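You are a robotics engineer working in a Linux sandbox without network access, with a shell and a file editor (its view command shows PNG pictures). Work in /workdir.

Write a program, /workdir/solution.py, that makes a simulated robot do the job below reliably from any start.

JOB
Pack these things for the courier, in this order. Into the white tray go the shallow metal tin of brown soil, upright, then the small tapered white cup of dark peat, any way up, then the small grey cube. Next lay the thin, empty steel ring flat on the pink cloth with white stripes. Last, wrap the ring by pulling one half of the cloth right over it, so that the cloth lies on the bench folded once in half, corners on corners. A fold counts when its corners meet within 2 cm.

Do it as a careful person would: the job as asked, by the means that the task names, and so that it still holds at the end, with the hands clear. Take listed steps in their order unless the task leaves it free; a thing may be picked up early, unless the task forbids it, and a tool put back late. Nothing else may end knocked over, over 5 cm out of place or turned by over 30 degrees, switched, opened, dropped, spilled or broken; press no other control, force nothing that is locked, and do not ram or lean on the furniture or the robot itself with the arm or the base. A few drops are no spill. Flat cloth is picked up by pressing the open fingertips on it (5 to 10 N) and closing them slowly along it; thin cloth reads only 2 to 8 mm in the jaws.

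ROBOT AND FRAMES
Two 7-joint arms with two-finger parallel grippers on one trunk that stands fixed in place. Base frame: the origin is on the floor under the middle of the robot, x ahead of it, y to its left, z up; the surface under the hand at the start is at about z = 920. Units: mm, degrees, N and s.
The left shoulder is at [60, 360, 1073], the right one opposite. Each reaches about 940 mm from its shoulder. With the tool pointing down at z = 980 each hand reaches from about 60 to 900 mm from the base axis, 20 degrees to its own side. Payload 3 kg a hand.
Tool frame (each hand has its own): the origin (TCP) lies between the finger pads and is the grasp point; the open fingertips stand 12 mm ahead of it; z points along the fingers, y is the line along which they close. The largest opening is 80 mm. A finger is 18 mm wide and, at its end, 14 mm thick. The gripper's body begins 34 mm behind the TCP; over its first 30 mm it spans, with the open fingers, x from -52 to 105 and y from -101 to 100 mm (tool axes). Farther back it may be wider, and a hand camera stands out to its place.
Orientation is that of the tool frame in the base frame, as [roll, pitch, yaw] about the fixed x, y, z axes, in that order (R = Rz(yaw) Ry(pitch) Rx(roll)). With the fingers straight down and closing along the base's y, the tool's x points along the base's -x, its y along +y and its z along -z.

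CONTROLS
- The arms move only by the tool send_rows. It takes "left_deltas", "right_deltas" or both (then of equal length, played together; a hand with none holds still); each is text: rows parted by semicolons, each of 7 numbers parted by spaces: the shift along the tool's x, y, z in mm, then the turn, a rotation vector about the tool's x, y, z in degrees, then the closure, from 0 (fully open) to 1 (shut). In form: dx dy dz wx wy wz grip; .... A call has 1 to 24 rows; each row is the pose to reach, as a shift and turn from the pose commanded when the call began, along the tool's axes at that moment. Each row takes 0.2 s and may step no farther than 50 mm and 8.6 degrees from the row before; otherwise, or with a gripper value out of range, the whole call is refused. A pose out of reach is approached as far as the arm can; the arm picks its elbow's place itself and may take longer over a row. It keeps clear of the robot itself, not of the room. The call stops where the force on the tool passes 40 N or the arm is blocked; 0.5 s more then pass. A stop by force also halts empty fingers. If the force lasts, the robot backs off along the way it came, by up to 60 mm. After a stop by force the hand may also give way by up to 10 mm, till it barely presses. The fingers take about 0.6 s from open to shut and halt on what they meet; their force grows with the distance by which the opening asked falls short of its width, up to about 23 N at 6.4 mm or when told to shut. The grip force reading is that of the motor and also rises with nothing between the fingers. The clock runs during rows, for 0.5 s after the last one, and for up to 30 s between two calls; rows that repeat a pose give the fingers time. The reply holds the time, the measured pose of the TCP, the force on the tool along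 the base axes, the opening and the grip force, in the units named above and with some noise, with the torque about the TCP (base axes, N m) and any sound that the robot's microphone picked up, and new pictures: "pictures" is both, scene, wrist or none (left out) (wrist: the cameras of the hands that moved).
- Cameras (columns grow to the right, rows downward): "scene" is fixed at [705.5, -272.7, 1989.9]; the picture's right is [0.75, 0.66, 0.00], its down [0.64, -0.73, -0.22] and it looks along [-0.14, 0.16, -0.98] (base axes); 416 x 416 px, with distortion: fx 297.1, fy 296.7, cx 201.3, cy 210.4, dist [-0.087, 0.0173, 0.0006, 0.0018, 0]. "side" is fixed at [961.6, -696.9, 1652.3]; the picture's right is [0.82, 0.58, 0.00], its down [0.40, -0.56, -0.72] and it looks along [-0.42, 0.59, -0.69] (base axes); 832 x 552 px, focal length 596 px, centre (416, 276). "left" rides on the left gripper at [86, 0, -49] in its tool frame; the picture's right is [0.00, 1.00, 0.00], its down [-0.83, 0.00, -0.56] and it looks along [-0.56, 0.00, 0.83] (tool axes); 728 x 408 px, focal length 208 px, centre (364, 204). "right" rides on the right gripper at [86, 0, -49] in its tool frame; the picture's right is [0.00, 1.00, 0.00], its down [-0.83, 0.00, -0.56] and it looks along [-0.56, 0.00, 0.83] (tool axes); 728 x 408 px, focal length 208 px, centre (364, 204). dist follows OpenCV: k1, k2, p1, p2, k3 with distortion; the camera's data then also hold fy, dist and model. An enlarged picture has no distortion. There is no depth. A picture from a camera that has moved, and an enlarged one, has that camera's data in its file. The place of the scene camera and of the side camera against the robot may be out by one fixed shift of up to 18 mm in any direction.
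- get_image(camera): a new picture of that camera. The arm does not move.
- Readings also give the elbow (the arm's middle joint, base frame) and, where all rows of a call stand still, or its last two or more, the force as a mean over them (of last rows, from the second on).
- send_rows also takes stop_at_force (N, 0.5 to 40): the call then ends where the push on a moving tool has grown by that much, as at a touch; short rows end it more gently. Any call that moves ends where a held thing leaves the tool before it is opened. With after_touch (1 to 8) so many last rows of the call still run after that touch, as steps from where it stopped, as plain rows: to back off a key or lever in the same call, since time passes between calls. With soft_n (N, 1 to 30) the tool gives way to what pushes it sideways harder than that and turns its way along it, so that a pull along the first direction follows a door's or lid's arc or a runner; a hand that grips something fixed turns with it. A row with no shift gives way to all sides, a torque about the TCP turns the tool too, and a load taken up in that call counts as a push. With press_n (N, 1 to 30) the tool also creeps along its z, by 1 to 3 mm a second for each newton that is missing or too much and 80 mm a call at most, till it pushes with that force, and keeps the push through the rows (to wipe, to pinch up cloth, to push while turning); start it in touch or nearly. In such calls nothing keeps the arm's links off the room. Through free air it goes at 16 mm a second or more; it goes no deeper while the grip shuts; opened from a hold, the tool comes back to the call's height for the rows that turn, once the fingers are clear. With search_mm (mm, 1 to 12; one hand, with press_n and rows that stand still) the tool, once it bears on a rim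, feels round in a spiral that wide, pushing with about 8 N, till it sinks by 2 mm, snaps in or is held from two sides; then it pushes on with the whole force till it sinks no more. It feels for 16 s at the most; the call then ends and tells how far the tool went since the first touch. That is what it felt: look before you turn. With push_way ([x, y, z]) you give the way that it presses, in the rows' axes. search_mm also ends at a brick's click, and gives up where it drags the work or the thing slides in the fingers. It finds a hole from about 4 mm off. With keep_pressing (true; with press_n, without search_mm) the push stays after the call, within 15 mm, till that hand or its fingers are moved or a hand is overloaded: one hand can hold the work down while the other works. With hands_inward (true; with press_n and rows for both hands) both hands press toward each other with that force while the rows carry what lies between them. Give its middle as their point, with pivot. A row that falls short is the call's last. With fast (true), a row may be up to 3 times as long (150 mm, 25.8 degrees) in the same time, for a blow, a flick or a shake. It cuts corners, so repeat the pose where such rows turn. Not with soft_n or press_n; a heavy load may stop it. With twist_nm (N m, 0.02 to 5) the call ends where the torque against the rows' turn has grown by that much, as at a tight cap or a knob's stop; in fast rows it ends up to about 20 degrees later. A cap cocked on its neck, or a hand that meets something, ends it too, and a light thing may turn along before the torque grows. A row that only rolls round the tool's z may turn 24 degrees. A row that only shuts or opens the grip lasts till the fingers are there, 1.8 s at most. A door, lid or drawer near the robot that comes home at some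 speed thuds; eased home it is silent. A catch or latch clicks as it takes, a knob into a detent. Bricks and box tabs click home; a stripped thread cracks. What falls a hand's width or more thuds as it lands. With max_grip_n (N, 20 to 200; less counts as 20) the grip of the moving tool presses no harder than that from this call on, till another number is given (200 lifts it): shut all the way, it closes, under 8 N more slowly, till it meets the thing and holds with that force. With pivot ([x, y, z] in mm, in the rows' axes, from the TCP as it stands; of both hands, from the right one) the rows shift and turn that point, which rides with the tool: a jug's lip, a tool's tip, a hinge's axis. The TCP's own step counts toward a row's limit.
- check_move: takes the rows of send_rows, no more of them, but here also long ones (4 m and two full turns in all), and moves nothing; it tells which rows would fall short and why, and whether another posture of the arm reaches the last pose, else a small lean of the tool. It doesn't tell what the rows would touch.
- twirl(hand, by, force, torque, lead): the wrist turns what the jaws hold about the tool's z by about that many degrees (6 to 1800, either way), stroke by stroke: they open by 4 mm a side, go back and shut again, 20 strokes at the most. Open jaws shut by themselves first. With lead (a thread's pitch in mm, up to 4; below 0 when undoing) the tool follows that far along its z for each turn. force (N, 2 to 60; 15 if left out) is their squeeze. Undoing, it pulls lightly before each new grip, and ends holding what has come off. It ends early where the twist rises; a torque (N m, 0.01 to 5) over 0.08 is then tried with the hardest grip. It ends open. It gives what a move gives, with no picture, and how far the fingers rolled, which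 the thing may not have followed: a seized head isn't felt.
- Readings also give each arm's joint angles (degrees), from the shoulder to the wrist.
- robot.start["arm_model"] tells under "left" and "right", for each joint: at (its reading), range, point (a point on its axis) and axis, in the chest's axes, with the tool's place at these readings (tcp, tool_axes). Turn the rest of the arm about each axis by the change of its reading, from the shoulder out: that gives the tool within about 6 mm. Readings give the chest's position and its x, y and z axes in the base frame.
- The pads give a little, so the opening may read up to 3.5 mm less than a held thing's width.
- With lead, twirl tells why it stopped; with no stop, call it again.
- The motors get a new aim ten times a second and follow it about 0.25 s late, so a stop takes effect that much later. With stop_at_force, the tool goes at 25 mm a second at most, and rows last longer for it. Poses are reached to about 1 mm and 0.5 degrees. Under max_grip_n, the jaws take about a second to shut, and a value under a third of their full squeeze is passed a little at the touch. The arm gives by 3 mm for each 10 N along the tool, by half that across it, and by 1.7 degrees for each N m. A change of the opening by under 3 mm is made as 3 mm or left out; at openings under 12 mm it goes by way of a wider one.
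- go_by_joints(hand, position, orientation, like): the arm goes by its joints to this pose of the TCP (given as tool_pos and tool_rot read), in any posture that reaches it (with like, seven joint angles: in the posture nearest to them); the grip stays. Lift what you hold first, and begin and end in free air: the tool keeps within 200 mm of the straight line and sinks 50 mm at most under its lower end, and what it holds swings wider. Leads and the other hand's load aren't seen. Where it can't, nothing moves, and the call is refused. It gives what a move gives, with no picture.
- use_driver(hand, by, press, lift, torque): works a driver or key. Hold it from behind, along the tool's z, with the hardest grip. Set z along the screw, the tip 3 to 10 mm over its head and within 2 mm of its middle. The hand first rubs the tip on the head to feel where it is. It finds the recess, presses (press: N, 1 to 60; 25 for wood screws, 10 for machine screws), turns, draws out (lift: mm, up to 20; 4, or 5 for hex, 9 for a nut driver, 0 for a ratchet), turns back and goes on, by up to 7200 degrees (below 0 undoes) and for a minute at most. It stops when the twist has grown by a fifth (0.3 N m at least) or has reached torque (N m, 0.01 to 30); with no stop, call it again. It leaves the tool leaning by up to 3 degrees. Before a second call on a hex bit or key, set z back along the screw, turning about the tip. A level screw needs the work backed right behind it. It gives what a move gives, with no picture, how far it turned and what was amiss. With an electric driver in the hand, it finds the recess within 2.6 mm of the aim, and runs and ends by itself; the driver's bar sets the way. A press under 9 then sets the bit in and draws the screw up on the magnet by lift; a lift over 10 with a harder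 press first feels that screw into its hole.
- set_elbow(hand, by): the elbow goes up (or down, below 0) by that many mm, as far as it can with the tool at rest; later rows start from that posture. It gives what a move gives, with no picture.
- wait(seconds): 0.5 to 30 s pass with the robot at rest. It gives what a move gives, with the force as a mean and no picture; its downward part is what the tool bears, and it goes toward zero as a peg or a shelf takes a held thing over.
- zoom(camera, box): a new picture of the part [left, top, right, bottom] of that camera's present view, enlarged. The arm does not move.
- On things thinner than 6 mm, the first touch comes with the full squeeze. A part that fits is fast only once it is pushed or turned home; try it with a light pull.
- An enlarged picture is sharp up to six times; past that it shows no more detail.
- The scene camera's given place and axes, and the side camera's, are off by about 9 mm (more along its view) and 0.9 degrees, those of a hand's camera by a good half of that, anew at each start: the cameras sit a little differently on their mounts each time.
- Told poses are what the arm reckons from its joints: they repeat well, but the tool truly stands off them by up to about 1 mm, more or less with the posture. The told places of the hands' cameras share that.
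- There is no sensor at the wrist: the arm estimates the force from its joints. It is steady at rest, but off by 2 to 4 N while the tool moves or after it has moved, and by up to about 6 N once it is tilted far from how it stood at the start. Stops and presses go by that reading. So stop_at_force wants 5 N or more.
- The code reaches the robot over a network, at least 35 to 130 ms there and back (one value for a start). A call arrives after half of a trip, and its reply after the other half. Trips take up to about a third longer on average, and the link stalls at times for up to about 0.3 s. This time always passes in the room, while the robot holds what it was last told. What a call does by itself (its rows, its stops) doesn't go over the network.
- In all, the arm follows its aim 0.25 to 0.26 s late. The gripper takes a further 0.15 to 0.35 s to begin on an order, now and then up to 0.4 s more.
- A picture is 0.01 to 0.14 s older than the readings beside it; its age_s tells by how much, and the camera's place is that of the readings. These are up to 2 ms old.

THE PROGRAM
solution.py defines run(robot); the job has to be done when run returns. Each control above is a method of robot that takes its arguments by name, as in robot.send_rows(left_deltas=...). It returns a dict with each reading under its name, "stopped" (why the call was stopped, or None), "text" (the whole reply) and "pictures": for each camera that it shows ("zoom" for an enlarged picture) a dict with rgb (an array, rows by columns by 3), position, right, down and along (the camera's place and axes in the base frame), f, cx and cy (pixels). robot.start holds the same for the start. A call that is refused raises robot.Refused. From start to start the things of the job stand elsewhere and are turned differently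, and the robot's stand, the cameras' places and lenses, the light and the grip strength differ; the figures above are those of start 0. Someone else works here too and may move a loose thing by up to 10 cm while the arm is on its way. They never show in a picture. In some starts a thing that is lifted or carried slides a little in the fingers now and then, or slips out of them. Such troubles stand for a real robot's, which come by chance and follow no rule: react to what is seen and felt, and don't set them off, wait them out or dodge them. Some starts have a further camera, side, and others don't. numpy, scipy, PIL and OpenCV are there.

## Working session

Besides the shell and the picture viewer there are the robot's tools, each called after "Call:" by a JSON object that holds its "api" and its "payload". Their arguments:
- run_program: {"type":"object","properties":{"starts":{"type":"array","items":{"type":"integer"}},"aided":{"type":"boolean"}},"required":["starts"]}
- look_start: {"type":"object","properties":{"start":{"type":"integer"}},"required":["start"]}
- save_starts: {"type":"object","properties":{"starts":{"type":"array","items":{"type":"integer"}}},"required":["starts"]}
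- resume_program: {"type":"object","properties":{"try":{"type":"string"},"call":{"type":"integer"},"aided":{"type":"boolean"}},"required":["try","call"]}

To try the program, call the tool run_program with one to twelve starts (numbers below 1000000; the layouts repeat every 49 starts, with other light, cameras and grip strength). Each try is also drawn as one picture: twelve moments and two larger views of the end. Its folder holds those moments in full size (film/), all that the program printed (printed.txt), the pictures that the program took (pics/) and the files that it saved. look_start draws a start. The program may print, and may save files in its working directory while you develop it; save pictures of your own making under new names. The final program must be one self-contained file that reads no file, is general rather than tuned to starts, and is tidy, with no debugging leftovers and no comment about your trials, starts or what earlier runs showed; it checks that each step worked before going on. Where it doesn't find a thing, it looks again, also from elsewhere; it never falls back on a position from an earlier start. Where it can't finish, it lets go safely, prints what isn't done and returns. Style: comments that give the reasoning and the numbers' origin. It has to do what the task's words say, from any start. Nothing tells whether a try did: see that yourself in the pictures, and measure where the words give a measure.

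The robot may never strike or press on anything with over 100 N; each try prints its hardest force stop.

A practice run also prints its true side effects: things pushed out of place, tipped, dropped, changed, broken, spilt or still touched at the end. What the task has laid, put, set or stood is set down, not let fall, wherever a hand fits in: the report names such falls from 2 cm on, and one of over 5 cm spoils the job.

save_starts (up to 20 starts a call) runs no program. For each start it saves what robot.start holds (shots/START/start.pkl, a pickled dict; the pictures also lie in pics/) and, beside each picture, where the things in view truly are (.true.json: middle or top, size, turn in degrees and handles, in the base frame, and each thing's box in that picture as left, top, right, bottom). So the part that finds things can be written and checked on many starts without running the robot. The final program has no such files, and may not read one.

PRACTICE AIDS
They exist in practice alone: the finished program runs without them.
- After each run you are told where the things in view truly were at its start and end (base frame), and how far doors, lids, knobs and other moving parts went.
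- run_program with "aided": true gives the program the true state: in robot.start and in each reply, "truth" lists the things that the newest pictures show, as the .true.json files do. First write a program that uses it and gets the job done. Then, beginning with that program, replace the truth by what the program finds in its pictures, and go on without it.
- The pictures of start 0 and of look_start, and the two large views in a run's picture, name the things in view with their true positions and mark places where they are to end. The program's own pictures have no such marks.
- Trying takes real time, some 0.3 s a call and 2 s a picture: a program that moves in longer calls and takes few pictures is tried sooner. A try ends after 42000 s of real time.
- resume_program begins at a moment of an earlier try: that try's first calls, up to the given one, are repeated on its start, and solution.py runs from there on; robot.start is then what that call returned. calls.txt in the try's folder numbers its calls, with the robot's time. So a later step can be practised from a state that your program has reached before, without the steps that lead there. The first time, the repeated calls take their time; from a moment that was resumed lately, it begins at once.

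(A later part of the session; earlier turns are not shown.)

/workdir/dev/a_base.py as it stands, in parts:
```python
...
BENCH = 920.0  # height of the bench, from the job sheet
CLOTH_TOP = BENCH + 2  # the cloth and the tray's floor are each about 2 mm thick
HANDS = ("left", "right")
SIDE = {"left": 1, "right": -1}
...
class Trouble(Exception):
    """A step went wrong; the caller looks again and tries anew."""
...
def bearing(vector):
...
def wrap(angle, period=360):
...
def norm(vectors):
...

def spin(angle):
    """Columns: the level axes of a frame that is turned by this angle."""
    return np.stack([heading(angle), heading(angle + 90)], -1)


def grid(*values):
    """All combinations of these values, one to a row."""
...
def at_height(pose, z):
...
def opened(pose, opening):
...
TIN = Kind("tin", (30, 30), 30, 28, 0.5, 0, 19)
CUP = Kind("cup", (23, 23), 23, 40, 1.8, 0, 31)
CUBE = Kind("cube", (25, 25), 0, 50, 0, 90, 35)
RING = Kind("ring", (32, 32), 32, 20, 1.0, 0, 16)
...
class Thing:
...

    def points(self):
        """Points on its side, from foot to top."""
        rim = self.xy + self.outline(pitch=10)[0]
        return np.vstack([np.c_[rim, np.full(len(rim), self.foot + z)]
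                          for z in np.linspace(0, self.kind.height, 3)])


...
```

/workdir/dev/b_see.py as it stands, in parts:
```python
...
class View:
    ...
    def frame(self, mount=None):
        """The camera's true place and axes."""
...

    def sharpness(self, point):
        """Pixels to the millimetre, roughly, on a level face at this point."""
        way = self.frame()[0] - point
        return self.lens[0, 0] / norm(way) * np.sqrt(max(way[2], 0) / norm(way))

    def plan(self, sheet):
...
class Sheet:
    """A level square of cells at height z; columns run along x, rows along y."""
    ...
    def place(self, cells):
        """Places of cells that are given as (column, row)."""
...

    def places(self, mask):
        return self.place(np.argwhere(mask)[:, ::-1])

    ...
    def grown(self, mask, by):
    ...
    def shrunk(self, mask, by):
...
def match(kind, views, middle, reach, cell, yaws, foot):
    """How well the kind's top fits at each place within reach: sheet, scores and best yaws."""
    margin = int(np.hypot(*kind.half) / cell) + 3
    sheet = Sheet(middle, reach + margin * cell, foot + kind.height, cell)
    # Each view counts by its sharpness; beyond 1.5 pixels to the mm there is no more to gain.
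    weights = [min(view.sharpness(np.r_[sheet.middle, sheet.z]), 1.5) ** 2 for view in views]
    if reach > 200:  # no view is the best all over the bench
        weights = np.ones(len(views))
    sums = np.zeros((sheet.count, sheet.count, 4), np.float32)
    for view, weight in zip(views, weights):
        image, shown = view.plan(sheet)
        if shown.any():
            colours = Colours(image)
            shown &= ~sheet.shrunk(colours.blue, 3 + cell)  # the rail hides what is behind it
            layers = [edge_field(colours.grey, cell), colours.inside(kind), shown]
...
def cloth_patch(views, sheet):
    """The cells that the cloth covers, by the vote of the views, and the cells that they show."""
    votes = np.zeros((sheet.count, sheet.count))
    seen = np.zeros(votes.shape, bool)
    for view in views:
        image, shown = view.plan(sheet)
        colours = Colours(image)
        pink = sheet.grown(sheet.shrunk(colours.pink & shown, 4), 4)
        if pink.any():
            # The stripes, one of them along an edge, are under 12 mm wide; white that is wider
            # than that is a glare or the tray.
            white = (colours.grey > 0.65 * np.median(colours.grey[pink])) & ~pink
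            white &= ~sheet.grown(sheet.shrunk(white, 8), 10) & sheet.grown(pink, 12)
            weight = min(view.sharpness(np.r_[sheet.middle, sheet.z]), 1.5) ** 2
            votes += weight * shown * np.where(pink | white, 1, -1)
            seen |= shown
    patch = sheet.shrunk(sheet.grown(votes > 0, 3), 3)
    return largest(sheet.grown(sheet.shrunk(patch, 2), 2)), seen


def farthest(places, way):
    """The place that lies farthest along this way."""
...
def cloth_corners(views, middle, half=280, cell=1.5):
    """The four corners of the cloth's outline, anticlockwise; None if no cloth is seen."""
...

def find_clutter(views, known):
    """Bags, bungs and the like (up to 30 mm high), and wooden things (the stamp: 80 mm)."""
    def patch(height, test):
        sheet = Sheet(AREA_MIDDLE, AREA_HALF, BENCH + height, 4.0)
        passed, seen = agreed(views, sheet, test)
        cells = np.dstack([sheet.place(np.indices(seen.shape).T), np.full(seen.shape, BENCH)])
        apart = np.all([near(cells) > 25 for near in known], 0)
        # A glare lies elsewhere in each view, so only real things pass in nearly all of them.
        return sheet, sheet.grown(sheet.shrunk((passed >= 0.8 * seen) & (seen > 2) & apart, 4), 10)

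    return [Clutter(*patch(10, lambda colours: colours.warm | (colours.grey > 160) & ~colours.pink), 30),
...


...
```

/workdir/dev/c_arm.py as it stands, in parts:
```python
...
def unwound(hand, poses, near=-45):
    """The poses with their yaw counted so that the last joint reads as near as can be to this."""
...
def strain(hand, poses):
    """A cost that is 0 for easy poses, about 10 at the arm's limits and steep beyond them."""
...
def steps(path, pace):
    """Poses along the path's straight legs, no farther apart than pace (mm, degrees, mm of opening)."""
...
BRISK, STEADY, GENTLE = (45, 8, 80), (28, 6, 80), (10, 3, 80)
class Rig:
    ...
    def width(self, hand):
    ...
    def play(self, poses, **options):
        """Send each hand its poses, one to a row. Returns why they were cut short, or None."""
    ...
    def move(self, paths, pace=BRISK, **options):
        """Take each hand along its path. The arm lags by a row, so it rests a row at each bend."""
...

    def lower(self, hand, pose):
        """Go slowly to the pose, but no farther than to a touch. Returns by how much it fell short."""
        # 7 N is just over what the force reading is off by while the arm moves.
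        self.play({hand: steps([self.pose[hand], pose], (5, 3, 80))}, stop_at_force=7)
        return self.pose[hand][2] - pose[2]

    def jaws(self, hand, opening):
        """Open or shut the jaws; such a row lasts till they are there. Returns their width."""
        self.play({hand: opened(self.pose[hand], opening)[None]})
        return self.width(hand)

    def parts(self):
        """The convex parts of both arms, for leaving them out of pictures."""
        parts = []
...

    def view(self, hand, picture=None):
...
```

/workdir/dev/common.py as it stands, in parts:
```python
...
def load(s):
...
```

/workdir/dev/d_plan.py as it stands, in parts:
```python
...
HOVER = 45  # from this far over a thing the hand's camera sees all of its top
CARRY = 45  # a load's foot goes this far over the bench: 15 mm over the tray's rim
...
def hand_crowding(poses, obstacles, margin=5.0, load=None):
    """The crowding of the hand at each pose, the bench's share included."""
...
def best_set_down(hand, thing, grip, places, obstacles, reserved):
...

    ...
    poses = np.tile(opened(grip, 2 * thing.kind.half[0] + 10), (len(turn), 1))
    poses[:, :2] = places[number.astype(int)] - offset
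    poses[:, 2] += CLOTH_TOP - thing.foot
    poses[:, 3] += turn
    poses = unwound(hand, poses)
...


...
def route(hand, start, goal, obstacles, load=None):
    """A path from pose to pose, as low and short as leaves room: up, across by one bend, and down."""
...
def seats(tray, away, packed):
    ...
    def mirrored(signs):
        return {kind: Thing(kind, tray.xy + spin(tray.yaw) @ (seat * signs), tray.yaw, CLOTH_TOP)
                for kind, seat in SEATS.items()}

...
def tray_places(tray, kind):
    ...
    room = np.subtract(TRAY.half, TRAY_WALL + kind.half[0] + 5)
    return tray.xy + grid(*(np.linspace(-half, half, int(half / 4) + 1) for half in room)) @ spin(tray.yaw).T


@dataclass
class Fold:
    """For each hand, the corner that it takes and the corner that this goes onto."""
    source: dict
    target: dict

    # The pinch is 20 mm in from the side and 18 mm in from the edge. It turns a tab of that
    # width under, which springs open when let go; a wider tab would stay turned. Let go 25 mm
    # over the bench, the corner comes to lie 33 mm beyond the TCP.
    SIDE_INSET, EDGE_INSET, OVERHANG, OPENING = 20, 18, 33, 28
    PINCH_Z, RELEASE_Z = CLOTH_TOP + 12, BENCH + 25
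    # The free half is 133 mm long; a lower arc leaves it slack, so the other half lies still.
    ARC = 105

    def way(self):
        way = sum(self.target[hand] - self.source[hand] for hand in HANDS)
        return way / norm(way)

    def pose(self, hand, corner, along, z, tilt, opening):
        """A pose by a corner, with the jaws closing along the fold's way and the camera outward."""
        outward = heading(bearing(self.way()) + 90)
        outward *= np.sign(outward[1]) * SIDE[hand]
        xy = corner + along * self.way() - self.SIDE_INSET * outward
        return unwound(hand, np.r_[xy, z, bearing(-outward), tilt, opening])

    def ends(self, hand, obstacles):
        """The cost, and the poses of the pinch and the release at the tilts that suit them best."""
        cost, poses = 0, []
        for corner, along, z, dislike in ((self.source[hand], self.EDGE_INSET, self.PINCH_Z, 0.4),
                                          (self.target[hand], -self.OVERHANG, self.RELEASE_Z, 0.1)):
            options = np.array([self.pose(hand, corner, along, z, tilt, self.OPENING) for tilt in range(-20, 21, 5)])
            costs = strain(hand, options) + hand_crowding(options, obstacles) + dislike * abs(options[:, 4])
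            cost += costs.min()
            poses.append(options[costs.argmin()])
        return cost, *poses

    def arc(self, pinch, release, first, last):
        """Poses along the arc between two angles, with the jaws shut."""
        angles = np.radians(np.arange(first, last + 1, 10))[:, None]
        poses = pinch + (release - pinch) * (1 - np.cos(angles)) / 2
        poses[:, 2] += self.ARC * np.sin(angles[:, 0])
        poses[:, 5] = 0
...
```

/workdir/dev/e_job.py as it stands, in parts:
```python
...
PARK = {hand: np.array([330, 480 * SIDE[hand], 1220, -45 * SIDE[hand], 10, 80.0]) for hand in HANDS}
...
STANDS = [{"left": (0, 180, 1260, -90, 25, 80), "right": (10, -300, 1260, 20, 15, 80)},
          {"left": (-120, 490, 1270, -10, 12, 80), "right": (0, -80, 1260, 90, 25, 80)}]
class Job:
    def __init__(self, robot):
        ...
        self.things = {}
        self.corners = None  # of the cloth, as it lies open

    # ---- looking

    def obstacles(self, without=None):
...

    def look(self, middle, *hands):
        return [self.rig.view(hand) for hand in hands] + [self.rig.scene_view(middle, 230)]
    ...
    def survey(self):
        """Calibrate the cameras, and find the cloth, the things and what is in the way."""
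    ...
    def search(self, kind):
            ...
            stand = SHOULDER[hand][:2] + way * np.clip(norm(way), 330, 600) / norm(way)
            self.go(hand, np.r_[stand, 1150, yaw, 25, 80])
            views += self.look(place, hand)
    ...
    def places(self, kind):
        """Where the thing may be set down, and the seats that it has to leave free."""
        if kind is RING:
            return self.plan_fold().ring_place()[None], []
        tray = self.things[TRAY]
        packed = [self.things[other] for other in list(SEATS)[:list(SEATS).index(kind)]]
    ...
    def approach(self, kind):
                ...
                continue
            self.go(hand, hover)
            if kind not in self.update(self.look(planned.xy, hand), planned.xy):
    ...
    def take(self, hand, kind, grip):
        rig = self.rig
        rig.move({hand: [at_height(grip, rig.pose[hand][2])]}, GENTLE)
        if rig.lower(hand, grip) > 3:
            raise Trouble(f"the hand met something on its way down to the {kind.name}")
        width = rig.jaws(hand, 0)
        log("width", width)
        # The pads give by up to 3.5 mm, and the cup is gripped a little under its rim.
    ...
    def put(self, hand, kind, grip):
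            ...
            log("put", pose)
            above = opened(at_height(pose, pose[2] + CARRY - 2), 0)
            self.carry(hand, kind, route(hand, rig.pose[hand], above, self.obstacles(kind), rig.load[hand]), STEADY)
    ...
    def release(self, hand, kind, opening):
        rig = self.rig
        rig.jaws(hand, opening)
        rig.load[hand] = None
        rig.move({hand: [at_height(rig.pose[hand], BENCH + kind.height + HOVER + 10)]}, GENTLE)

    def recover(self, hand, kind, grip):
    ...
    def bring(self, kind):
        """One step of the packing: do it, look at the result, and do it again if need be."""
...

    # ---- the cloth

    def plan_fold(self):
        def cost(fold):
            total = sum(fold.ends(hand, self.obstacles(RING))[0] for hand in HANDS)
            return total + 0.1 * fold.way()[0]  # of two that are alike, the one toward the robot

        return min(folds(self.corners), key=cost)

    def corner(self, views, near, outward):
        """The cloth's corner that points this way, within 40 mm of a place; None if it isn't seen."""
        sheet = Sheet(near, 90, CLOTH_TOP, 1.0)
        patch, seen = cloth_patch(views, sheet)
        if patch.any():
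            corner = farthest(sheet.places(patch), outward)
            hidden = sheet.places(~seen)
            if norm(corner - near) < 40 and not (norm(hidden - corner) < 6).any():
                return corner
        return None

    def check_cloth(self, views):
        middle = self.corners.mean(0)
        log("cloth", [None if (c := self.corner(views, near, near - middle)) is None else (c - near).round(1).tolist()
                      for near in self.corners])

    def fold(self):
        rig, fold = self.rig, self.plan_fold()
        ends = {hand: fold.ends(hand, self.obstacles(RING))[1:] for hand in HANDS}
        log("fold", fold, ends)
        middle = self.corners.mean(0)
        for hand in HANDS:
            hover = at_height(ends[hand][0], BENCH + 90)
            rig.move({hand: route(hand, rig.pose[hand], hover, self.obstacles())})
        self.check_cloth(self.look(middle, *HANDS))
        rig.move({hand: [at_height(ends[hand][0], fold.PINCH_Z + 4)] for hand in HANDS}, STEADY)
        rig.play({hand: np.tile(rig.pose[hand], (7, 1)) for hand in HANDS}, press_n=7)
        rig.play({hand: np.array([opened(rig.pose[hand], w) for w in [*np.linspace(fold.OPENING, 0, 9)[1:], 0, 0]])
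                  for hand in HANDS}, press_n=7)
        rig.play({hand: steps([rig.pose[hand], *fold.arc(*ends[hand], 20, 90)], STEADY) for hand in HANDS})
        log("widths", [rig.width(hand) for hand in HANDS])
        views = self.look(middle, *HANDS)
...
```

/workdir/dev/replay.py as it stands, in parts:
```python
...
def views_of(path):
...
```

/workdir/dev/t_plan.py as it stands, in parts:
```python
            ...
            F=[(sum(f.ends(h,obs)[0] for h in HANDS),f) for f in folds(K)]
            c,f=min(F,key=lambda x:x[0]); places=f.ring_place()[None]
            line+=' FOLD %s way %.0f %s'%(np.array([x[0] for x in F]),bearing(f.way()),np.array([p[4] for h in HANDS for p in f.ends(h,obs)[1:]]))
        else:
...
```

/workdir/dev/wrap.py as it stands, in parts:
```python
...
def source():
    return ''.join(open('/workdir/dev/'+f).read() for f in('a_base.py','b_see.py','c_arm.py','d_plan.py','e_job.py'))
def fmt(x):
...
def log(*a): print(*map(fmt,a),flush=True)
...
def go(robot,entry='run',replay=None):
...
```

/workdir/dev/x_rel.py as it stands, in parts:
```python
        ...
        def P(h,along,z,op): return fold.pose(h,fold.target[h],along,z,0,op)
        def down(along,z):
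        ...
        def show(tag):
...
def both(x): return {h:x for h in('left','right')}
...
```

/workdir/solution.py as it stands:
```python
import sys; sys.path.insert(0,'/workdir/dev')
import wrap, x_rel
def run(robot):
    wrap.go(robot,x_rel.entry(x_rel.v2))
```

View /workdir/view/a.png

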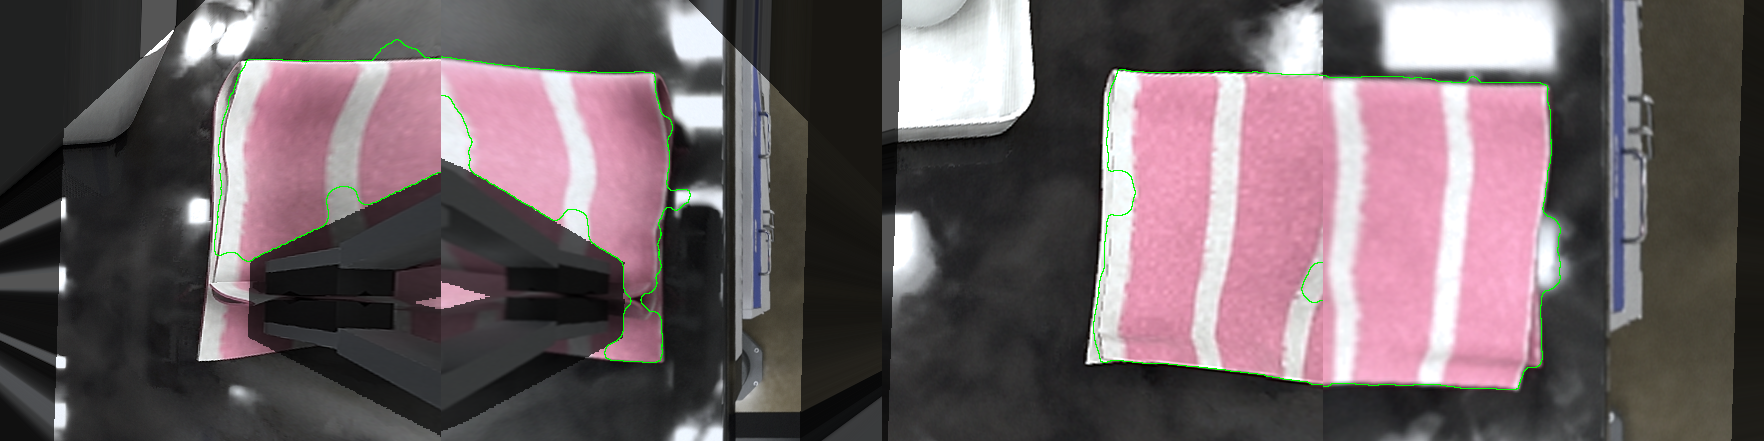

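```bash
cd /workdir/dev
cat >> x_rel.py <<'E'
def v3(rig,P,down,show,robot):
    down(both(-36),both(939))
    rig.move({h:[opened(rig.pose[h],30)] for h in HANDS},(10,3,12))
    rig.move({h:[P(h,10,941,30),P(h,10,965,0)] for h in HANDS},(12,3,30)); show('swept')
    a={'left':-30,'right':-100}; b={'left':12,'right':-12}
    rig.move({h:[P(h,a[h],965,0),P(h,a[h],939,0)] for h in HANDS},(30,3,30))
    rig.play({h:np.tile(rig.pose[h],(3,1)) for h in HANDS},press_n=4); show('pressed')
    rig.play({h:steps([rig.pose[h],at_height(P(h,a[h]+b[h],0,0),rig.pose[h][2])],(3,3,30)) for h in HANDS},press_n=4); show('dragged')
    rig.move({h:[at_height(rig.pose[h],980)] for h in HANDS},(20,3,8)); show('after')
E
sed -i 's/x_rel.v2/x_rel.v3/' ../solution.py
```

```text
(no output)
```

Call:
{"api": "resume_program", "payload": {"try": "008_start1", "call": 79, "aided": true}}

```text
start 1: the program ran to its end; ended at 150 s after 11 calls; force stops 0; side effects: none; picture: runs/011_start1/film.png
truly, at the start (base frame, mm): wet soil tin middle [386.0, 203.0, 934.0], turned 9.0 degrees; sample tray middle [569.0, 159.0, 935.0], turned 4.0 degrees; peat crucible middle [416.0, 130.0, 940.0], turned 168.0 degrees; test mortar cube middle [422.0, 290.0, 945.0], turned -90.0 degrees; specimen ring middle [817.0, 20.0, 930.0], turned -51.0 degrees; dish cloth middle [511.0, -121.0, 921.0], its own corners [[355.0, 37.0, 921.0], [353.0, -265.0, 921.0], [657.0, -274.0, 921.0], [659.0, 29.0, 921.0]], 100% lying open; island right side top [600.0, -50.0, 920.0], turned -90.0 degrees; rubber stamp middle [930.0, -120.0, 959.0], turned 0.0 degrees; rubber bung middle [725.0, 240.0, 934.0], turned -90.0 degrees
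truly, at the end (base frame, mm): wet soil tin middle [567.0, 123.0, 938.0], turned 9.0 degrees; sample tray middle [569.0, 159.0, 935.0], turned 4.0 degrees; peat crucible middle [540.0, 190.0, 944.0], turned 122.0 degrees; test mortar cube middle [615.0, 182.0, 949.0], turned 1.0 degrees; specimen ring middle [453.0, -117.0, 931.0], turned -46.0 degrees; dish cloth middle [439.0, -118.0, 925.0], its own corners [[358.0, 34.0, 921.0], [375.0, -266.0, 921.0], [371.0, -263.0, 933.0], [362.0, 31.0, 924.0]], 50% lying open; island right side top [600.0, -50.0, 920.0], turned -90.0 degrees; core cabinet left drawer middle [532.0, -130.0, 613.0], slid to 0.0 (shut 0.0, open 360.0); rubber bung middle [725.0, 240.0, 934.0], turned -90.0 degrees
truly, parts that move: core cabinet left drawer slides from 0 (shut) to 360 (open) mm: 0 at the start, 0 to 0 on the way, 0 at the end
ok
```

```bash
cd /workdir; tail -n +7 runs/$(ls runs | tail -1)/log.txt | cut -c1-200
```

```text
    #1 t139.0 rows 9 l [401.5  14.5 941. ] F[-1. -4.  0.] w2.0 g34 r [ 401.2 -247.7  939.6] F[ 0.  3. -0.] w1.9 g35 
      TRUTH dish cloth [ 368.   36.  921.  364. -265.  921.  411. -266.  924.  411.   36.  924.]
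    #2 t140.8 rows 4 l [402.   15.4 939.7] F[-1. -1.  0.] w30.0 g0 r [ 401.8 -247.9  939.4] F[-1.  0. -1.] w29.9 g0 
      TRUTH dish cloth [ 369.   37.  921.  364. -264.  921.  409. -257.  941.  391.   34.  940.]
    #3 t143.1 rows 8 l [356.3  15.9 965.5] F[-1.  0. -1.] w0.0 g27 r [ 356.4 -247.2  965.6] F[-1.  1. -2.] w0.0 g28 
      TRUTH dish cloth [ 369.   37.  921.  364. -264.  921.  361. -259.  934.  378.   34.  935.]
RESULT swept [ 9. -3. 14.] [-3.  5. 13.]
    #5 t145.2 rows 7 l [396.6  15.  939. ] F[-1.  0.  0.] w0.0 g27 r [ 466.7 -250.2  938.7] F[-1.  1. -2.] w0.0 g27 
      TRUTH dish cloth [ 369.   37.  921.  364. -264.  921.  361. -259.  934.  374.   35.  923.]
    #6 t146.4 rows 3 l [396.8  14.9 935. ] F[-1.  0.  2.] w0.0 g27 r [ 467.2 -250.2  934.8] F[-1.  1.  6.] w0.0 g28 
RESULT pressed [ 4. -2.  4.] [-3.  6. 13.]
    #8 t148.2 rows 5 l [385.   16.3 934.9] F[ 1. -1.  3.] w0.0 g27 r [ 478.1 -249.6  934.9] F[-4. -0.  5.] w0.0 g27 
      TRUTH dish cloth [ 357.   37.  921.  375. -265.  921.  372. -261.  934.  362.   35.  925.]
RESULT dragged [ 4. -2.  4.] [-2.  4. 13.]
    #10 t149.7 rows 4 l [384.1  16.1 978.6] F[-0. -0.  1.] w0.0 g27 r [ 477.4 -250.2  977.1] F[-0.  2. -2.] w0.0 g27 
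      TRUTH dish cloth [ 358.   34.  921.  375. -266.  921.  371. -263.  933.  362.   31.  924.]
RESULT after [ 4. -3.  3.] [-4.  3. 12.]
wall 281.95 cpu 0.95
```

```bash
cd /workdir/dev
python - <<'E'
s=open('a_base.py').read()
s=s.replace("CLOTH_TOP = BENCH + 2  # the cloth and the tray's floor are each about 2 mm thick","CLOTH_TOP, TRAY_FLOOR = BENCH + 2, BENCH + 4  # as felt by touch")
s=s.replace('''def spin(angle):''','''def unit(vector):
    return vector / norm(vector)


def spin(angle):''')
open('a_base.py','w').write(s)

s=open('b_see.py').read()
s=s.replace('''    def sharpness(self, point):
        """Pixels to the millimetre, roughly, on a level face at this point."""
        way = self.frame()[0] - point
        return self.lens[0, 0] / norm(way) * np.sqrt(max(way[2], 0) / norm(way))
''','''    def sharpness(self, points):
        """Pixels to the millimetre, roughly, on a level face at these points."""
        way = self.frame()[0] - points
        return self.lens[0, 0] * np.sqrt(np.maximum(way[..., 2], 0) / norm(way) ** 3)

    def weight(self, points):
        """How much the view counts there; beyond 1.5 pixels to the mm there is no more to gain."""
        return np.minimum(self.sharpness(points), 1.5) ** 2
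''')
s=s.replace('''    def places(self, mask):''','''    def points(self):
        """All the cells' places, with their height."""
        places = self.place(np.indices((self.count, self.count)).T)
        return np.dstack([places, np.full(places.shape[:2], self.z)])

    def places(self, mask):''')
s=s.replace('''    # Each view counts by its sharpness; beyond 1.5 pixels to the mm there is no more to gain.
    weights = [min(view.sharpness(np.r_[sheet.middle, sheet.z]), 1.5) ** 2 for view in views]
''','''    weights = [view.weight(np.r_[sheet.middle, sheet.z]) for view in views]
''')
s=s.replace('''            weight = min(view.sharpness(np.r_[sheet.middle, sheet.z]), 1.5) ** 2
            votes += weight * shown * np.where(pink | white, 1, -1)
''','''            votes += view.weight(sheet.points()) * shown * np.where(pink | white, 1, -1)
''')
s=s.replace('''        cells = np.dstack([sheet.place(np.indices(seen.shape).T), np.full(seen.shape, BENCH)])
        apart = np.all([near(cells) > 25 for near in known], 0)
''','''        apart = np.all([near(sheet.points() - [0, 0, height]) > 25 for near in known], 0)
''')
s=s.replace('''            # The stripes, one of them along an edge, are under 12 mm wide; white that is wider
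            # than that is a glare or the tray.
            white = (colours.grey > 0.65 * np.median(colours.grey[pink])) & ~pink
            white &= ~sheet.grown(sheet.shrunk(white, 8), 10) & sheet.grown(pink, 12)
''','''            # The stripes, one of them along an edge, are about 12 mm wide; white that is over
            # 20 mm wide is a glare or the tray.
            white = (colours.grey > 0.65 * np.median(colours.grey[pink])) & ~pink
            white &= ~sheet.grown(sheet.shrunk(white, 10), 12) & sheet.grown(pink, 15)
''')
s=s.replace('''def find_clutter(''','''def cloth_corner(views, near, outward):
    """The cloth's corner that points this way, within 40 mm of a place; None if it isn't seen."""
    sheet = Sheet(near, 80, CLOTH_TOP, 1.0)
    patch, seen = cloth_patch(views, sheet)
    if patch.any():
        corner = farthest(sheet.places(patch), outward)
        if norm(corner - near) < 40 and not (norm(sheet.places(~seen) - corner) < 6).any():
            return corner
    return None


def cloth_mismatch(views, corners):
    """The area in which the cloth differs from this outline, as a share of what is seen of that."""
    sheet = Sheet(corners.mean(0), 280, CLOTH_TOP, 2.5)
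    patch, seen = cloth_patch(views, sheet)
    cells = ((corners - sheet.origin[:2]) / sheet.cell).round().astype(np.int32)
    outline = cv2.fillConvexPoly(np.zeros(seen.shape, np.uint8), cv2.convexHull(cells), 1) > 0
    return ((patch != outline) & seen).sum() / (outline & seen).sum() if (outline & seen).any() else 1.0


def find_clutter(''')
open('b_see.py','w').write(s)

s=open('c_arm.py').read()
old=s[s.index("    def lower("):s.index("    def parts(")]
new='''    def lower(self, hand, pose):
        """Go over the pose and slowly down to it, or to a touch. Returns by how much it fell short."""
        start = self.pose[hand]
        # 7 N is just over what the force reading is off by while the arm moves.
        self.play({hand: steps([start, at_height(pose, start[2] - 5), pose], (5, 3, 80))}, stop_at_force=7)
        return self.pose[hand][2] - pose[2]

    def jaws(self, hand, opening, **options):
        """Open or shut the jaws; such a row lasts till they are there. Returns their width."""
        self.play({hand: opened(self.pose[hand], opening)[None]}, **options)
        return self.width(hand)

'''
s=s.replace(old,new)
open('c_arm.py','w').write(s)

s=open('d_plan.py').read()
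s=s.replace("    poses[:, 2] += CLOTH_TOP - thing.foot\n","    poses[:, 2] += places[0, 2] - thing.foot\n").replace("places[number.astype(int)] - offset","places[number.astype(int), :2] - offset")
s=s.replace("tray.yaw, CLOTH_TOP)","tray.yaw, TRAY_FLOOR)")
s=s.replace('''    return tray.xy + grid(*(np.linspace(-half, half, int(half / 4) + 1) for half in room)) @ spin(tray.yaw).T
''','''    places = tray.xy + grid(*(np.linspace(-half, half, int(half / 4) + 1) for half in room)) @ spin(tray.yaw).T
    return np.c_[places, np.full(len(places), TRAY_FLOOR)]
''')
s=s[:s.index("@dataclass\nclass Fold:")]+'''class Fold:
    """One way of folding: for each hand, the corner that it takes and the one that this goes onto."""
    # The pinch is 20 mm in from the side and 18 mm in from the edge. It turns a tab of that
    # width over, which opens when let go; a wider tab would stay turned. The tab and the cloth
    # that hangs from the jaws then reach 38 mm beyond the TCP.
    SIDE_INSET, EDGE_INSET, OVERHANG, OPENING = 20, 18, 38, 28
    # The fingertips, 12 mm below the TCP, pinch on the cloth and let go just over its two layers.
    PINCH_Z, RELEASE_Z = CLOTH_TOP + 12, CLOTH_TOP + 17
    ARC = 105  # the free half is 133 mm long; a lower arc leaves it slack, so the other half lies still

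    def __init__(self, source, target):
        self.source, self.target = dict(zip(HANDS, source)), dict(zip(HANDS, target))
        self.middle = np.mean([source, target], (0, 1))
        # Cloth is never quite square, and doesn't shear: a half can only be mirrored in a crease.
        # The corners miss least if that is halfway between square to the sides and along the edges.
        along = unit(np.sum(target - source, 0))
        edge = unit(source[0] + target[0] - source[1] - target[1])
        self.way = unit(2 * along - (along @ edge) * edge)
        self.left = unit(edge - (edge @ self.way) * self.way)

    def mirrored(self, place):
        return place - 2 * ((place - self.middle) @ self.way) * self.way

    def pose(self, hand, corner, along, z, tilt, opening):
        """A pose by a corner, with the jaws closing along the fold's way and the camera outward."""
        outward = SIDE[hand] * self.left
        xy = corner + along * self.way - self.SIDE_INSET * outward
        return unwound(hand, np.r_[xy, z, bearing(-outward), tilt, opening])

    def ends(self, hand, obstacles):
        """The cost, and the poses of the pinch and the release at the tilts that suit them best."""
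        cost, poses = 0, []
        for corner, along, z, dislike in ((self.source[hand], self.EDGE_INSET, self.PINCH_Z, 0.4),
                                          (self.mirrored(self.source[hand]), -self.OVERHANG, self.RELEASE_Z, 0.2)):
            options = np.array([self.pose(hand, corner, along, z, tilt, self.OPENING) for tilt in range(-20, 21, 5)])
            costs = strain(hand, options) + hand_crowding(options, obstacles) + dislike * abs(options[:, 4])
            cost += costs.min()
            poses.append(options[costs.argmin()])
        return cost, *poses

    def arc(self, pinch, release, first, last):
        """Poses along the arc from one angle to another, with the jaws shut."""
        angles = np.radians(np.linspace(first, last, int(abs(last - first) / 10) + 1))[:, None]
        poses = pinch + (release - pinch) * (1 - np.cos(angles)) / 2
        poses[:, 2] += self.ARC * np.sin(angles[:, 0])
        poses[:, 5] = 0
        return poses

    def ring_place(self):
        """On the half that stays, 65 mm from the crease: covered well, and clear of the bend."""
        return self.middle + 65 * self.way


def folds(corners):
    """The ways of folding for which the hands stand side by side, each on its own side."""
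    for i in range(4):
        a, b, c, d = np.roll(corners, i, 0)
        source, target = np.array([[a, b], [d, c]] if a[1] > b[1] else [[b, a], [c, d]])
        if abs(bearing(source[0] - source[1]) - 90) < 60:
            yield Fold(source, target)


'''
open('d_plan.py','w').write(s)

s=open('e_job.py').read()
old=s[s.index("    def go("):s.index("    def look(")]
new='''    def go(self, goals):
        """Take empty hands to their poses. A hand that is given none gets out of the way."""
        paths = {}
        for hand in sorted(HANDS, key=lambda hand: hand in goals):
            start, goal = self.rig.pose[hand], unwound(hand, goals.get(hand, PARK[hand]))
            if abs(start - goal).max() > 5:
                paths[hand] = [start, *route(hand, start, goal, self.obstacles())]
        tracks = [steps(path, BRISK)[:, :2] for path in paths.values()]
        # Hands are 200 mm wide; where their ways come near each other, one goes after the other.
        if len(tracks) == 2 and norm(tracks[0][:, None] - tracks[1]).min() > 240:
            self.rig.move(paths)
        else:
            for hand, path in paths.items():
                self.rig.move({hand: path})

'''
s=s.replace(old,new)
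s=s.replace("self.go(hand, np.r_[stand, 1150, yaw, 25, 80])","self.go({hand: np.r_[stand, 1150, yaw, 25, 80]})").replace("self.go(hand, hover)","self.go({hand: hover})")
s=s.replace("return self.plan_fold().ring_place()[None], []","return np.r_[self.plan_fold().ring_place(), BENCH + 1][None], []")
s=s.replace("        rig.move({hand: [at_height(grip, rig.pose[hand][2])]}, GENTLE)\n","")
s=s.replace("width = rig.jaws(hand, 0)\n","width = rig.jaws(hand, 0, max_grip_n=20 if kind is RING else 200)  # the thin ring gives\n")
s=s.replace("above = opened(at_height(pose, pose[2] + CARRY - 2), 0)","above = opened(at_height(pose, pose[2] + BENCH - places[0, 2] + CARRY), 0)")
s=s.replace('''            if kind is RING:
                self.check_cloth(views)
''','''            if kind is RING and not self.cloth_in_place(views):
                self.find_cloth(views)
''')
s=s.replace('''        rig.jaws(hand, opening)
        rig.load[hand] = None
        rig.move({hand: [at_height(rig.pose[hand], BENCH + kind.height + HOVER + 10)]}, GENTLE)
''','''        rig.jaws(hand, opening, max_grip_n=200)
        rig.load[hand] = None
        rig.move({hand: [at_height(rig.pose[hand], BENCH + kind.height + HOVER + 10)]}, (15, 3, 80))
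''')
s=s[:s.index("    # ---- the cloth")]+'''    # ---- the cloth

    def cloth_in_place(self, views):
        share = cloth_mismatch(views, self.corners)
        log("cloth mismatch", share)
        return share < 0.16  # as from a shift of 25 mm

    def find_cloth(self, views=()):
        """Measure the cloth anew, from both sides with the hands that are free."""
        free = [hand for hand in HANDS if self.rig.load[hand] is None]
        middle, views = self.corners.mean(0), list(views)
        for hand in free:
            x, y, *rest = STANDS[hand == "right"][hand]
            pose = np.r_[middle + (x, SIDE[hand] * (170 if len(free) == 2 else 300)), rest]
            self.rig.move({hand: route(hand, self.rig.pose[hand], unwound(hand, pose), self.obstacles())})
        corners = cloth_corners(views + self.look(middle, *free), middle, 340)
        log("cloth found", corners)
        if corners is None:
            raise Trouble("the cloth is not to be seen")
        self.corners = corners

    def plan_fold(self):
        """The easiest fold; once the ring lies on the cloth, the one that covers it."""
        ring = self.things[RING]

        def cost(fold):
            total = sum(fold.ends(hand, self.obstacles(RING))[0] for hand in HANDS)
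            total += 0.1 * fold.way[0]  # of two that are alike, the one toward the robot
            return total + (100 * norm(fold.ring_place() - ring.xy) if self.ring_laid else 0)

        return min(folds(self.corners), key=cost)

    def over_corners(self):
        """Bring both hands over their corners and measure these from near by. Returns the fold."""
        for _ in range(3):
            fold = self.plan_fold()
            self.go({hand: at_height(fold.ends(hand, self.obstacles(RING))[1], BENCH + 90) for hand in HANDS})
            views = self.look(fold.middle, *HANDS)
            source = [cloth_corner(views, corner, corner - fold.middle) for corner in fold.source.values()]
            log("source", source, fold.source)
            if self.cloth_in_place(views) and all(corner is not None for corner in source):
                shifts = np.array(source) - list(fold.source.values())
                # The far corners are seen again later; till then they are taken to have moved alike.
                return Fold(np.array(source), shifts.mean(0) + list(fold.target.values()))
            self.find_cloth()
        raise Trouble("the cloth's corners are not to be seen")

    def press(self, openings, force):
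        """Press the fingertips of both hands on the cloth, for one row at each of these openings."""
        self.rig.play({hand: np.array([opened(self.rig.pose[hand], opening) for opening in openings])
                       for hand in HANDS}, press_n=force)

    def holds_cloth(self):
        log("widths", [self.rig.width(hand) for hand in HANDS])
        return all(self.rig.width(hand) > 0.9 for hand in HANDS)  # it reads 2 mm or more; empty jaws 0.3

    def swing(self, fold, ends, first, last):
        self.rig.play({hand: steps([self.rig.pose[hand], *fold.arc(*ends[hand], first, last)], STEADY)
                       for hand in HANDS})

    def smooth(self, fold, way):
        """Let go, stroke the tabs open with the rear fingers, and press their bends flat."""
        rig = self.rig
        start = {hand: rig.pose[hand].copy() for hand in HANDS}

        def poses(*points):
            return {hand: [np.r_[pose[:2] + along * way, fold.RELEASE_Z + up, pose[3:5], opening]
                           for along, up, opening in points] for hand, pose in start.items()}

        rig.move({hand: [opened(start[hand], 30)] for hand in HANDS}, (10, 3, 12))
        rig.move(poses((42, 2, 30), (42, 22, 10), (18, 22, 10), (18, 0, 10)), (14, 3, 30))
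        self.press([10] * 3, 5)
        rig.move(poses((18, 40, 10)), (20, 3, 30))

    def pull_over(self):
        """One try at the fold. Returns it with its corners as last seen, or None if a grip failed."""
        rig, fold = self.rig, self.over_corners()
        ends = {hand: fold.ends(hand, self.obstacles(RING))[1:] for hand in HANDS}
        log("fold", ends)
        rig.move({hand: [at_height(ends[hand][0], fold.PINCH_Z + 4)] for hand in HANDS}, STEADY)
        self.press([fold.OPENING] * 5, 7)
        self.press([*np.linspace(fold.OPENING, 0, 9)[1:], 0], 7)
        if self.holds_cloth():
            self.swing(fold, ends, 20, 90)
        if self.holds_cloth():
            # The pinch has dragged the cloth, by some 12 mm.
            views = self.look(fold.middle, *HANDS)
            for hand in HANDS:
                corner = cloth_corner(views, fold.target[hand], fold.target[hand] - fold.middle)
                log("target", hand, fold.target[hand], corner)
                shift = -12 * fold.way if corner is None else corner - fold.target[hand]
                ends[hand][1][:2] += shift
                fold.target[hand] = fold.target[hand] + shift
            self.swing(fold, ends, 100, 180)
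        if self.holds_cloth():
            self.smooth(fold, fold.way)
            return fold
        # Lay the cloth open again with whichever hand still has it.
        pinch, release = ends["left"]
        gone = np.clip((rig.pose["left"] - pinch)[:2] @ fold.way / norm((release - pinch)[:2]), 0, 1)
        if gone > 0.02:
            self.swing(fold, ends, np.degrees(np.arccos(1 - 2 * gone)), 20)
            rig.move({hand: [opened(at_height(ends[hand][0], fold.RELEASE_Z), 0)] for hand in HANDS}, STEADY)
        rig.move({hand: [opened(rig.pose[hand], 30), opened(at_height(rig.pose[hand], BENCH + 80), 30)]
                  for hand in HANDS}, (20, 3, 12))
        return None

    def fold_misses(self, fold):
        """By how much the corners on each side miss each other, as seen from straight above."""
        middle = fold.middle + 75 * fold.way
        self.go({hand: fold.pose(hand, fold.target[hand], -70, BENCH + 170, 20, 30) for hand in HANDS})
        views = self.look(middle, *HANDS)
        misses = []
        for hand in HANDS:
            outward, target = SIDE[hand] * fold.left, fold.target[hand]
            corner = cloth_corner(views, target, outward + fold.way)
            crease = cloth_corner(views, target - 145 * fold.way, outward - fold.way)
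            log("folded", hand, corner, crease, target)
            if corner is None or crease is None:
                return [np.inf]
            # A top corner that falls short hides in the outline, but the crease gives it away: of
            # the side's length, what isn't in the lower layer or the bend (16 mm) is in the upper.
            over = self.side - 16 - 2 * (target - crease) @ fold.way
            misses.append(max(norm(corner - target), abs(over)))
            log("  over", over, "outline", corner - target)
        return misses

    def wrap_ring(self):
        self.ring_laid = True
        self.side = norm(self.corners - np.roll(self.corners, 1, 0)).mean()
        for _ in range(4):
            if fold := self.pull_over():
                miss = max(self.fold_misses(fold))
                if miss > 20:
                    raise Trouble(f"the cloth's corners miss each other by {miss:.0f} mm")
                return
            print("Trying again: a hand lost the cloth.")
            self.find_cloth()
        raise Trouble("the fingers would not hold the cloth")


def run(robot):
    job = Job(robot)
    job.survey()
    for kind in (TIN, CUP, CUBE, RING):
        job.bring(kind)
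    job.wrap_ring()
'''
s=s.replace("        self.corners = None  # of the cloth, as it lies open\n","        self.corners = None  # of the cloth, as it lies open\n        self.ring_laid = False\n")
open('e_job.py','w').write(s)
E
sed -i 's/places=f.ring_place()\[None\]/places=np.r_[f.ring_place(),921][None]/; s/bearing(f.way())/bearing(f.way)/' t_plan.py; python t_plan.py 0 1 24; python t_cloth.py 2>&1 | grep fine
python - <<'E'
from replay import *
C,V=views_of('../data/runs/008_1.pkl')
K=np.array([[357.4,35.5],[354.4,-265.1],[655.8,-273.3],[659.5,26.6]])
for ns in ((64,65),(69,70),(73,74,75)):
    v=[V[n] for n in ns]; print(ns,cloth_mismatch(v,K),cloth_mismatch(v,K+[25,0]),[cloth_corner(v,k,k-K.mean(0)) for k in K])
v=[V[n] for n in (80,81,82)]; print([cloth_corner(v,k,k-K.mean(0)) for k in K[:2]])
v=[V[n] for n in (89,90,91)]; print([cloth_corner(v,np.array(k),np.array(o)) for k,o in (((367,36),(-1,1)),((366,-267),(-1,-1)),((512,30),(1,1)),((512,-270),(1,-1)))])
f=list(folds(K))[0]; print(f.way,f.left,[f.mirrored(f.source[h])-f.target[h] for h in HANDS])
E
cat > ../solution.py <<'E'
import sys; sys.path.insert(0,'/workdir/dev')
import wrap
def run(robot):
    wrap.go(robot)
E
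(for i in $(seq 12); do sleep 150; top -b -n1 | head -12 | tail -6; done > /tmp/top.txt 2>&1 &)
```

```text
 0 |l t-30 g11/3/12 r60 1.3s |l t0 g99/21/15 r60 1.9s |l t-10 g20/12/9 r60 3.5s FOLD [  6.   1. 123.   0.] way 44 [0. 0. 0. 0.] |r t0 g99/99/80 r45 0.3s
 1 |l t0 g18/16/14 r46 1.1s |l t0 g32/16/15 r45 1.0s |l t20 g26/17/11 r47 2.4s FOLD [0. 0.] way -1 [0. 0. 0. 0.] |l t20 g97/63/90 r45 0.3s
24 |l t0 g40/16/14 r45 1.7s |l t0 g35/16/15 r46 1.2s |l t20 g26/16/12 r60 2.5s FOLD [0. 4.] way -1 [0. 0. 0. 0.] |r t10 g99/99/99 r45 0.2s
0 rough [11.62 -4.75] fine [ 1.9 -1.5  4.1 -0.5  0.4  1.6  1.  -1. ] 0.06 0.11
5 rough [8.75 8.75] fine [ 0.4 -0.7  0.2  1.4 -1.7  1.4 -1.5 -1.7] 0.05 0.09
6 rough [-4.25 -6.75] fine [ 0.9 -3.2  2.2 -0.1 -0.5 -0.3 -1.  -1.7] 0.05 0.15
16 rough [-8.25  0.12] fine [-0.5 -3.   1.2 -0.6 -0.2  0.1 -1.2 -1.6] 0.04 0.10
28 rough [-5.12 -8.12] fine [ 3.1 -4.1  4.3  1.1  0.6  0.9  1.2 -3.6] 0.05 0.15
32 rough [-5.88 -4.12] fine [ 0.4 -0.9 -0.2  0.3 -1.7  0.1 -1.1 -0.6] 0.08 0.14
34 rough [-11.38  -5.88] fine [ 1.3 -0.3  0.9 -0.9 -0.8  0.3  0.9 -1.3] 0.06 0.11
34b rough [13.38 -2.88] fine [ 0.1  0.9 -0.4  1.1 -0.4  1.4  0.6 -0.6] 0.05 0.14
39 rough [-4.5   1.75] fine [ 1.8 -0.5  1.9  1.9 -1.4  1.9 -1.2  0.3] 0.05 0.15
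(64, 65) 0.05657112766117506 0.1499672083363696 [array([357.5,  36.2]), None, array([ 655.8, -272.8]), array([660.1,  15.6])]
(69, 70) 0.06353388962084615 0.15941614195764167 [array([357.3,  36.1]), None, array([ 656. , -272.9]), array([660.1,  15.6])]
(73, 74, 75) 0.21454693214140594 0.2937830150345388 [array([357.3,  36.1]), array([ 355.5, -263.8]), array([ 654.4, -275.2]), array([658.4,  27.3])]
[array([368.5,  34.2]), array([ 367. , -264.4])]
[array([370.4,  30. ]), array([ 360.9, -259.4]), array([516.9,  21.8]), array([ 509.4, -269.2])]
[ 1. -0.] [0. 1.] [array([2.6, 2.9]), array([-2.5,  2.3])]
```

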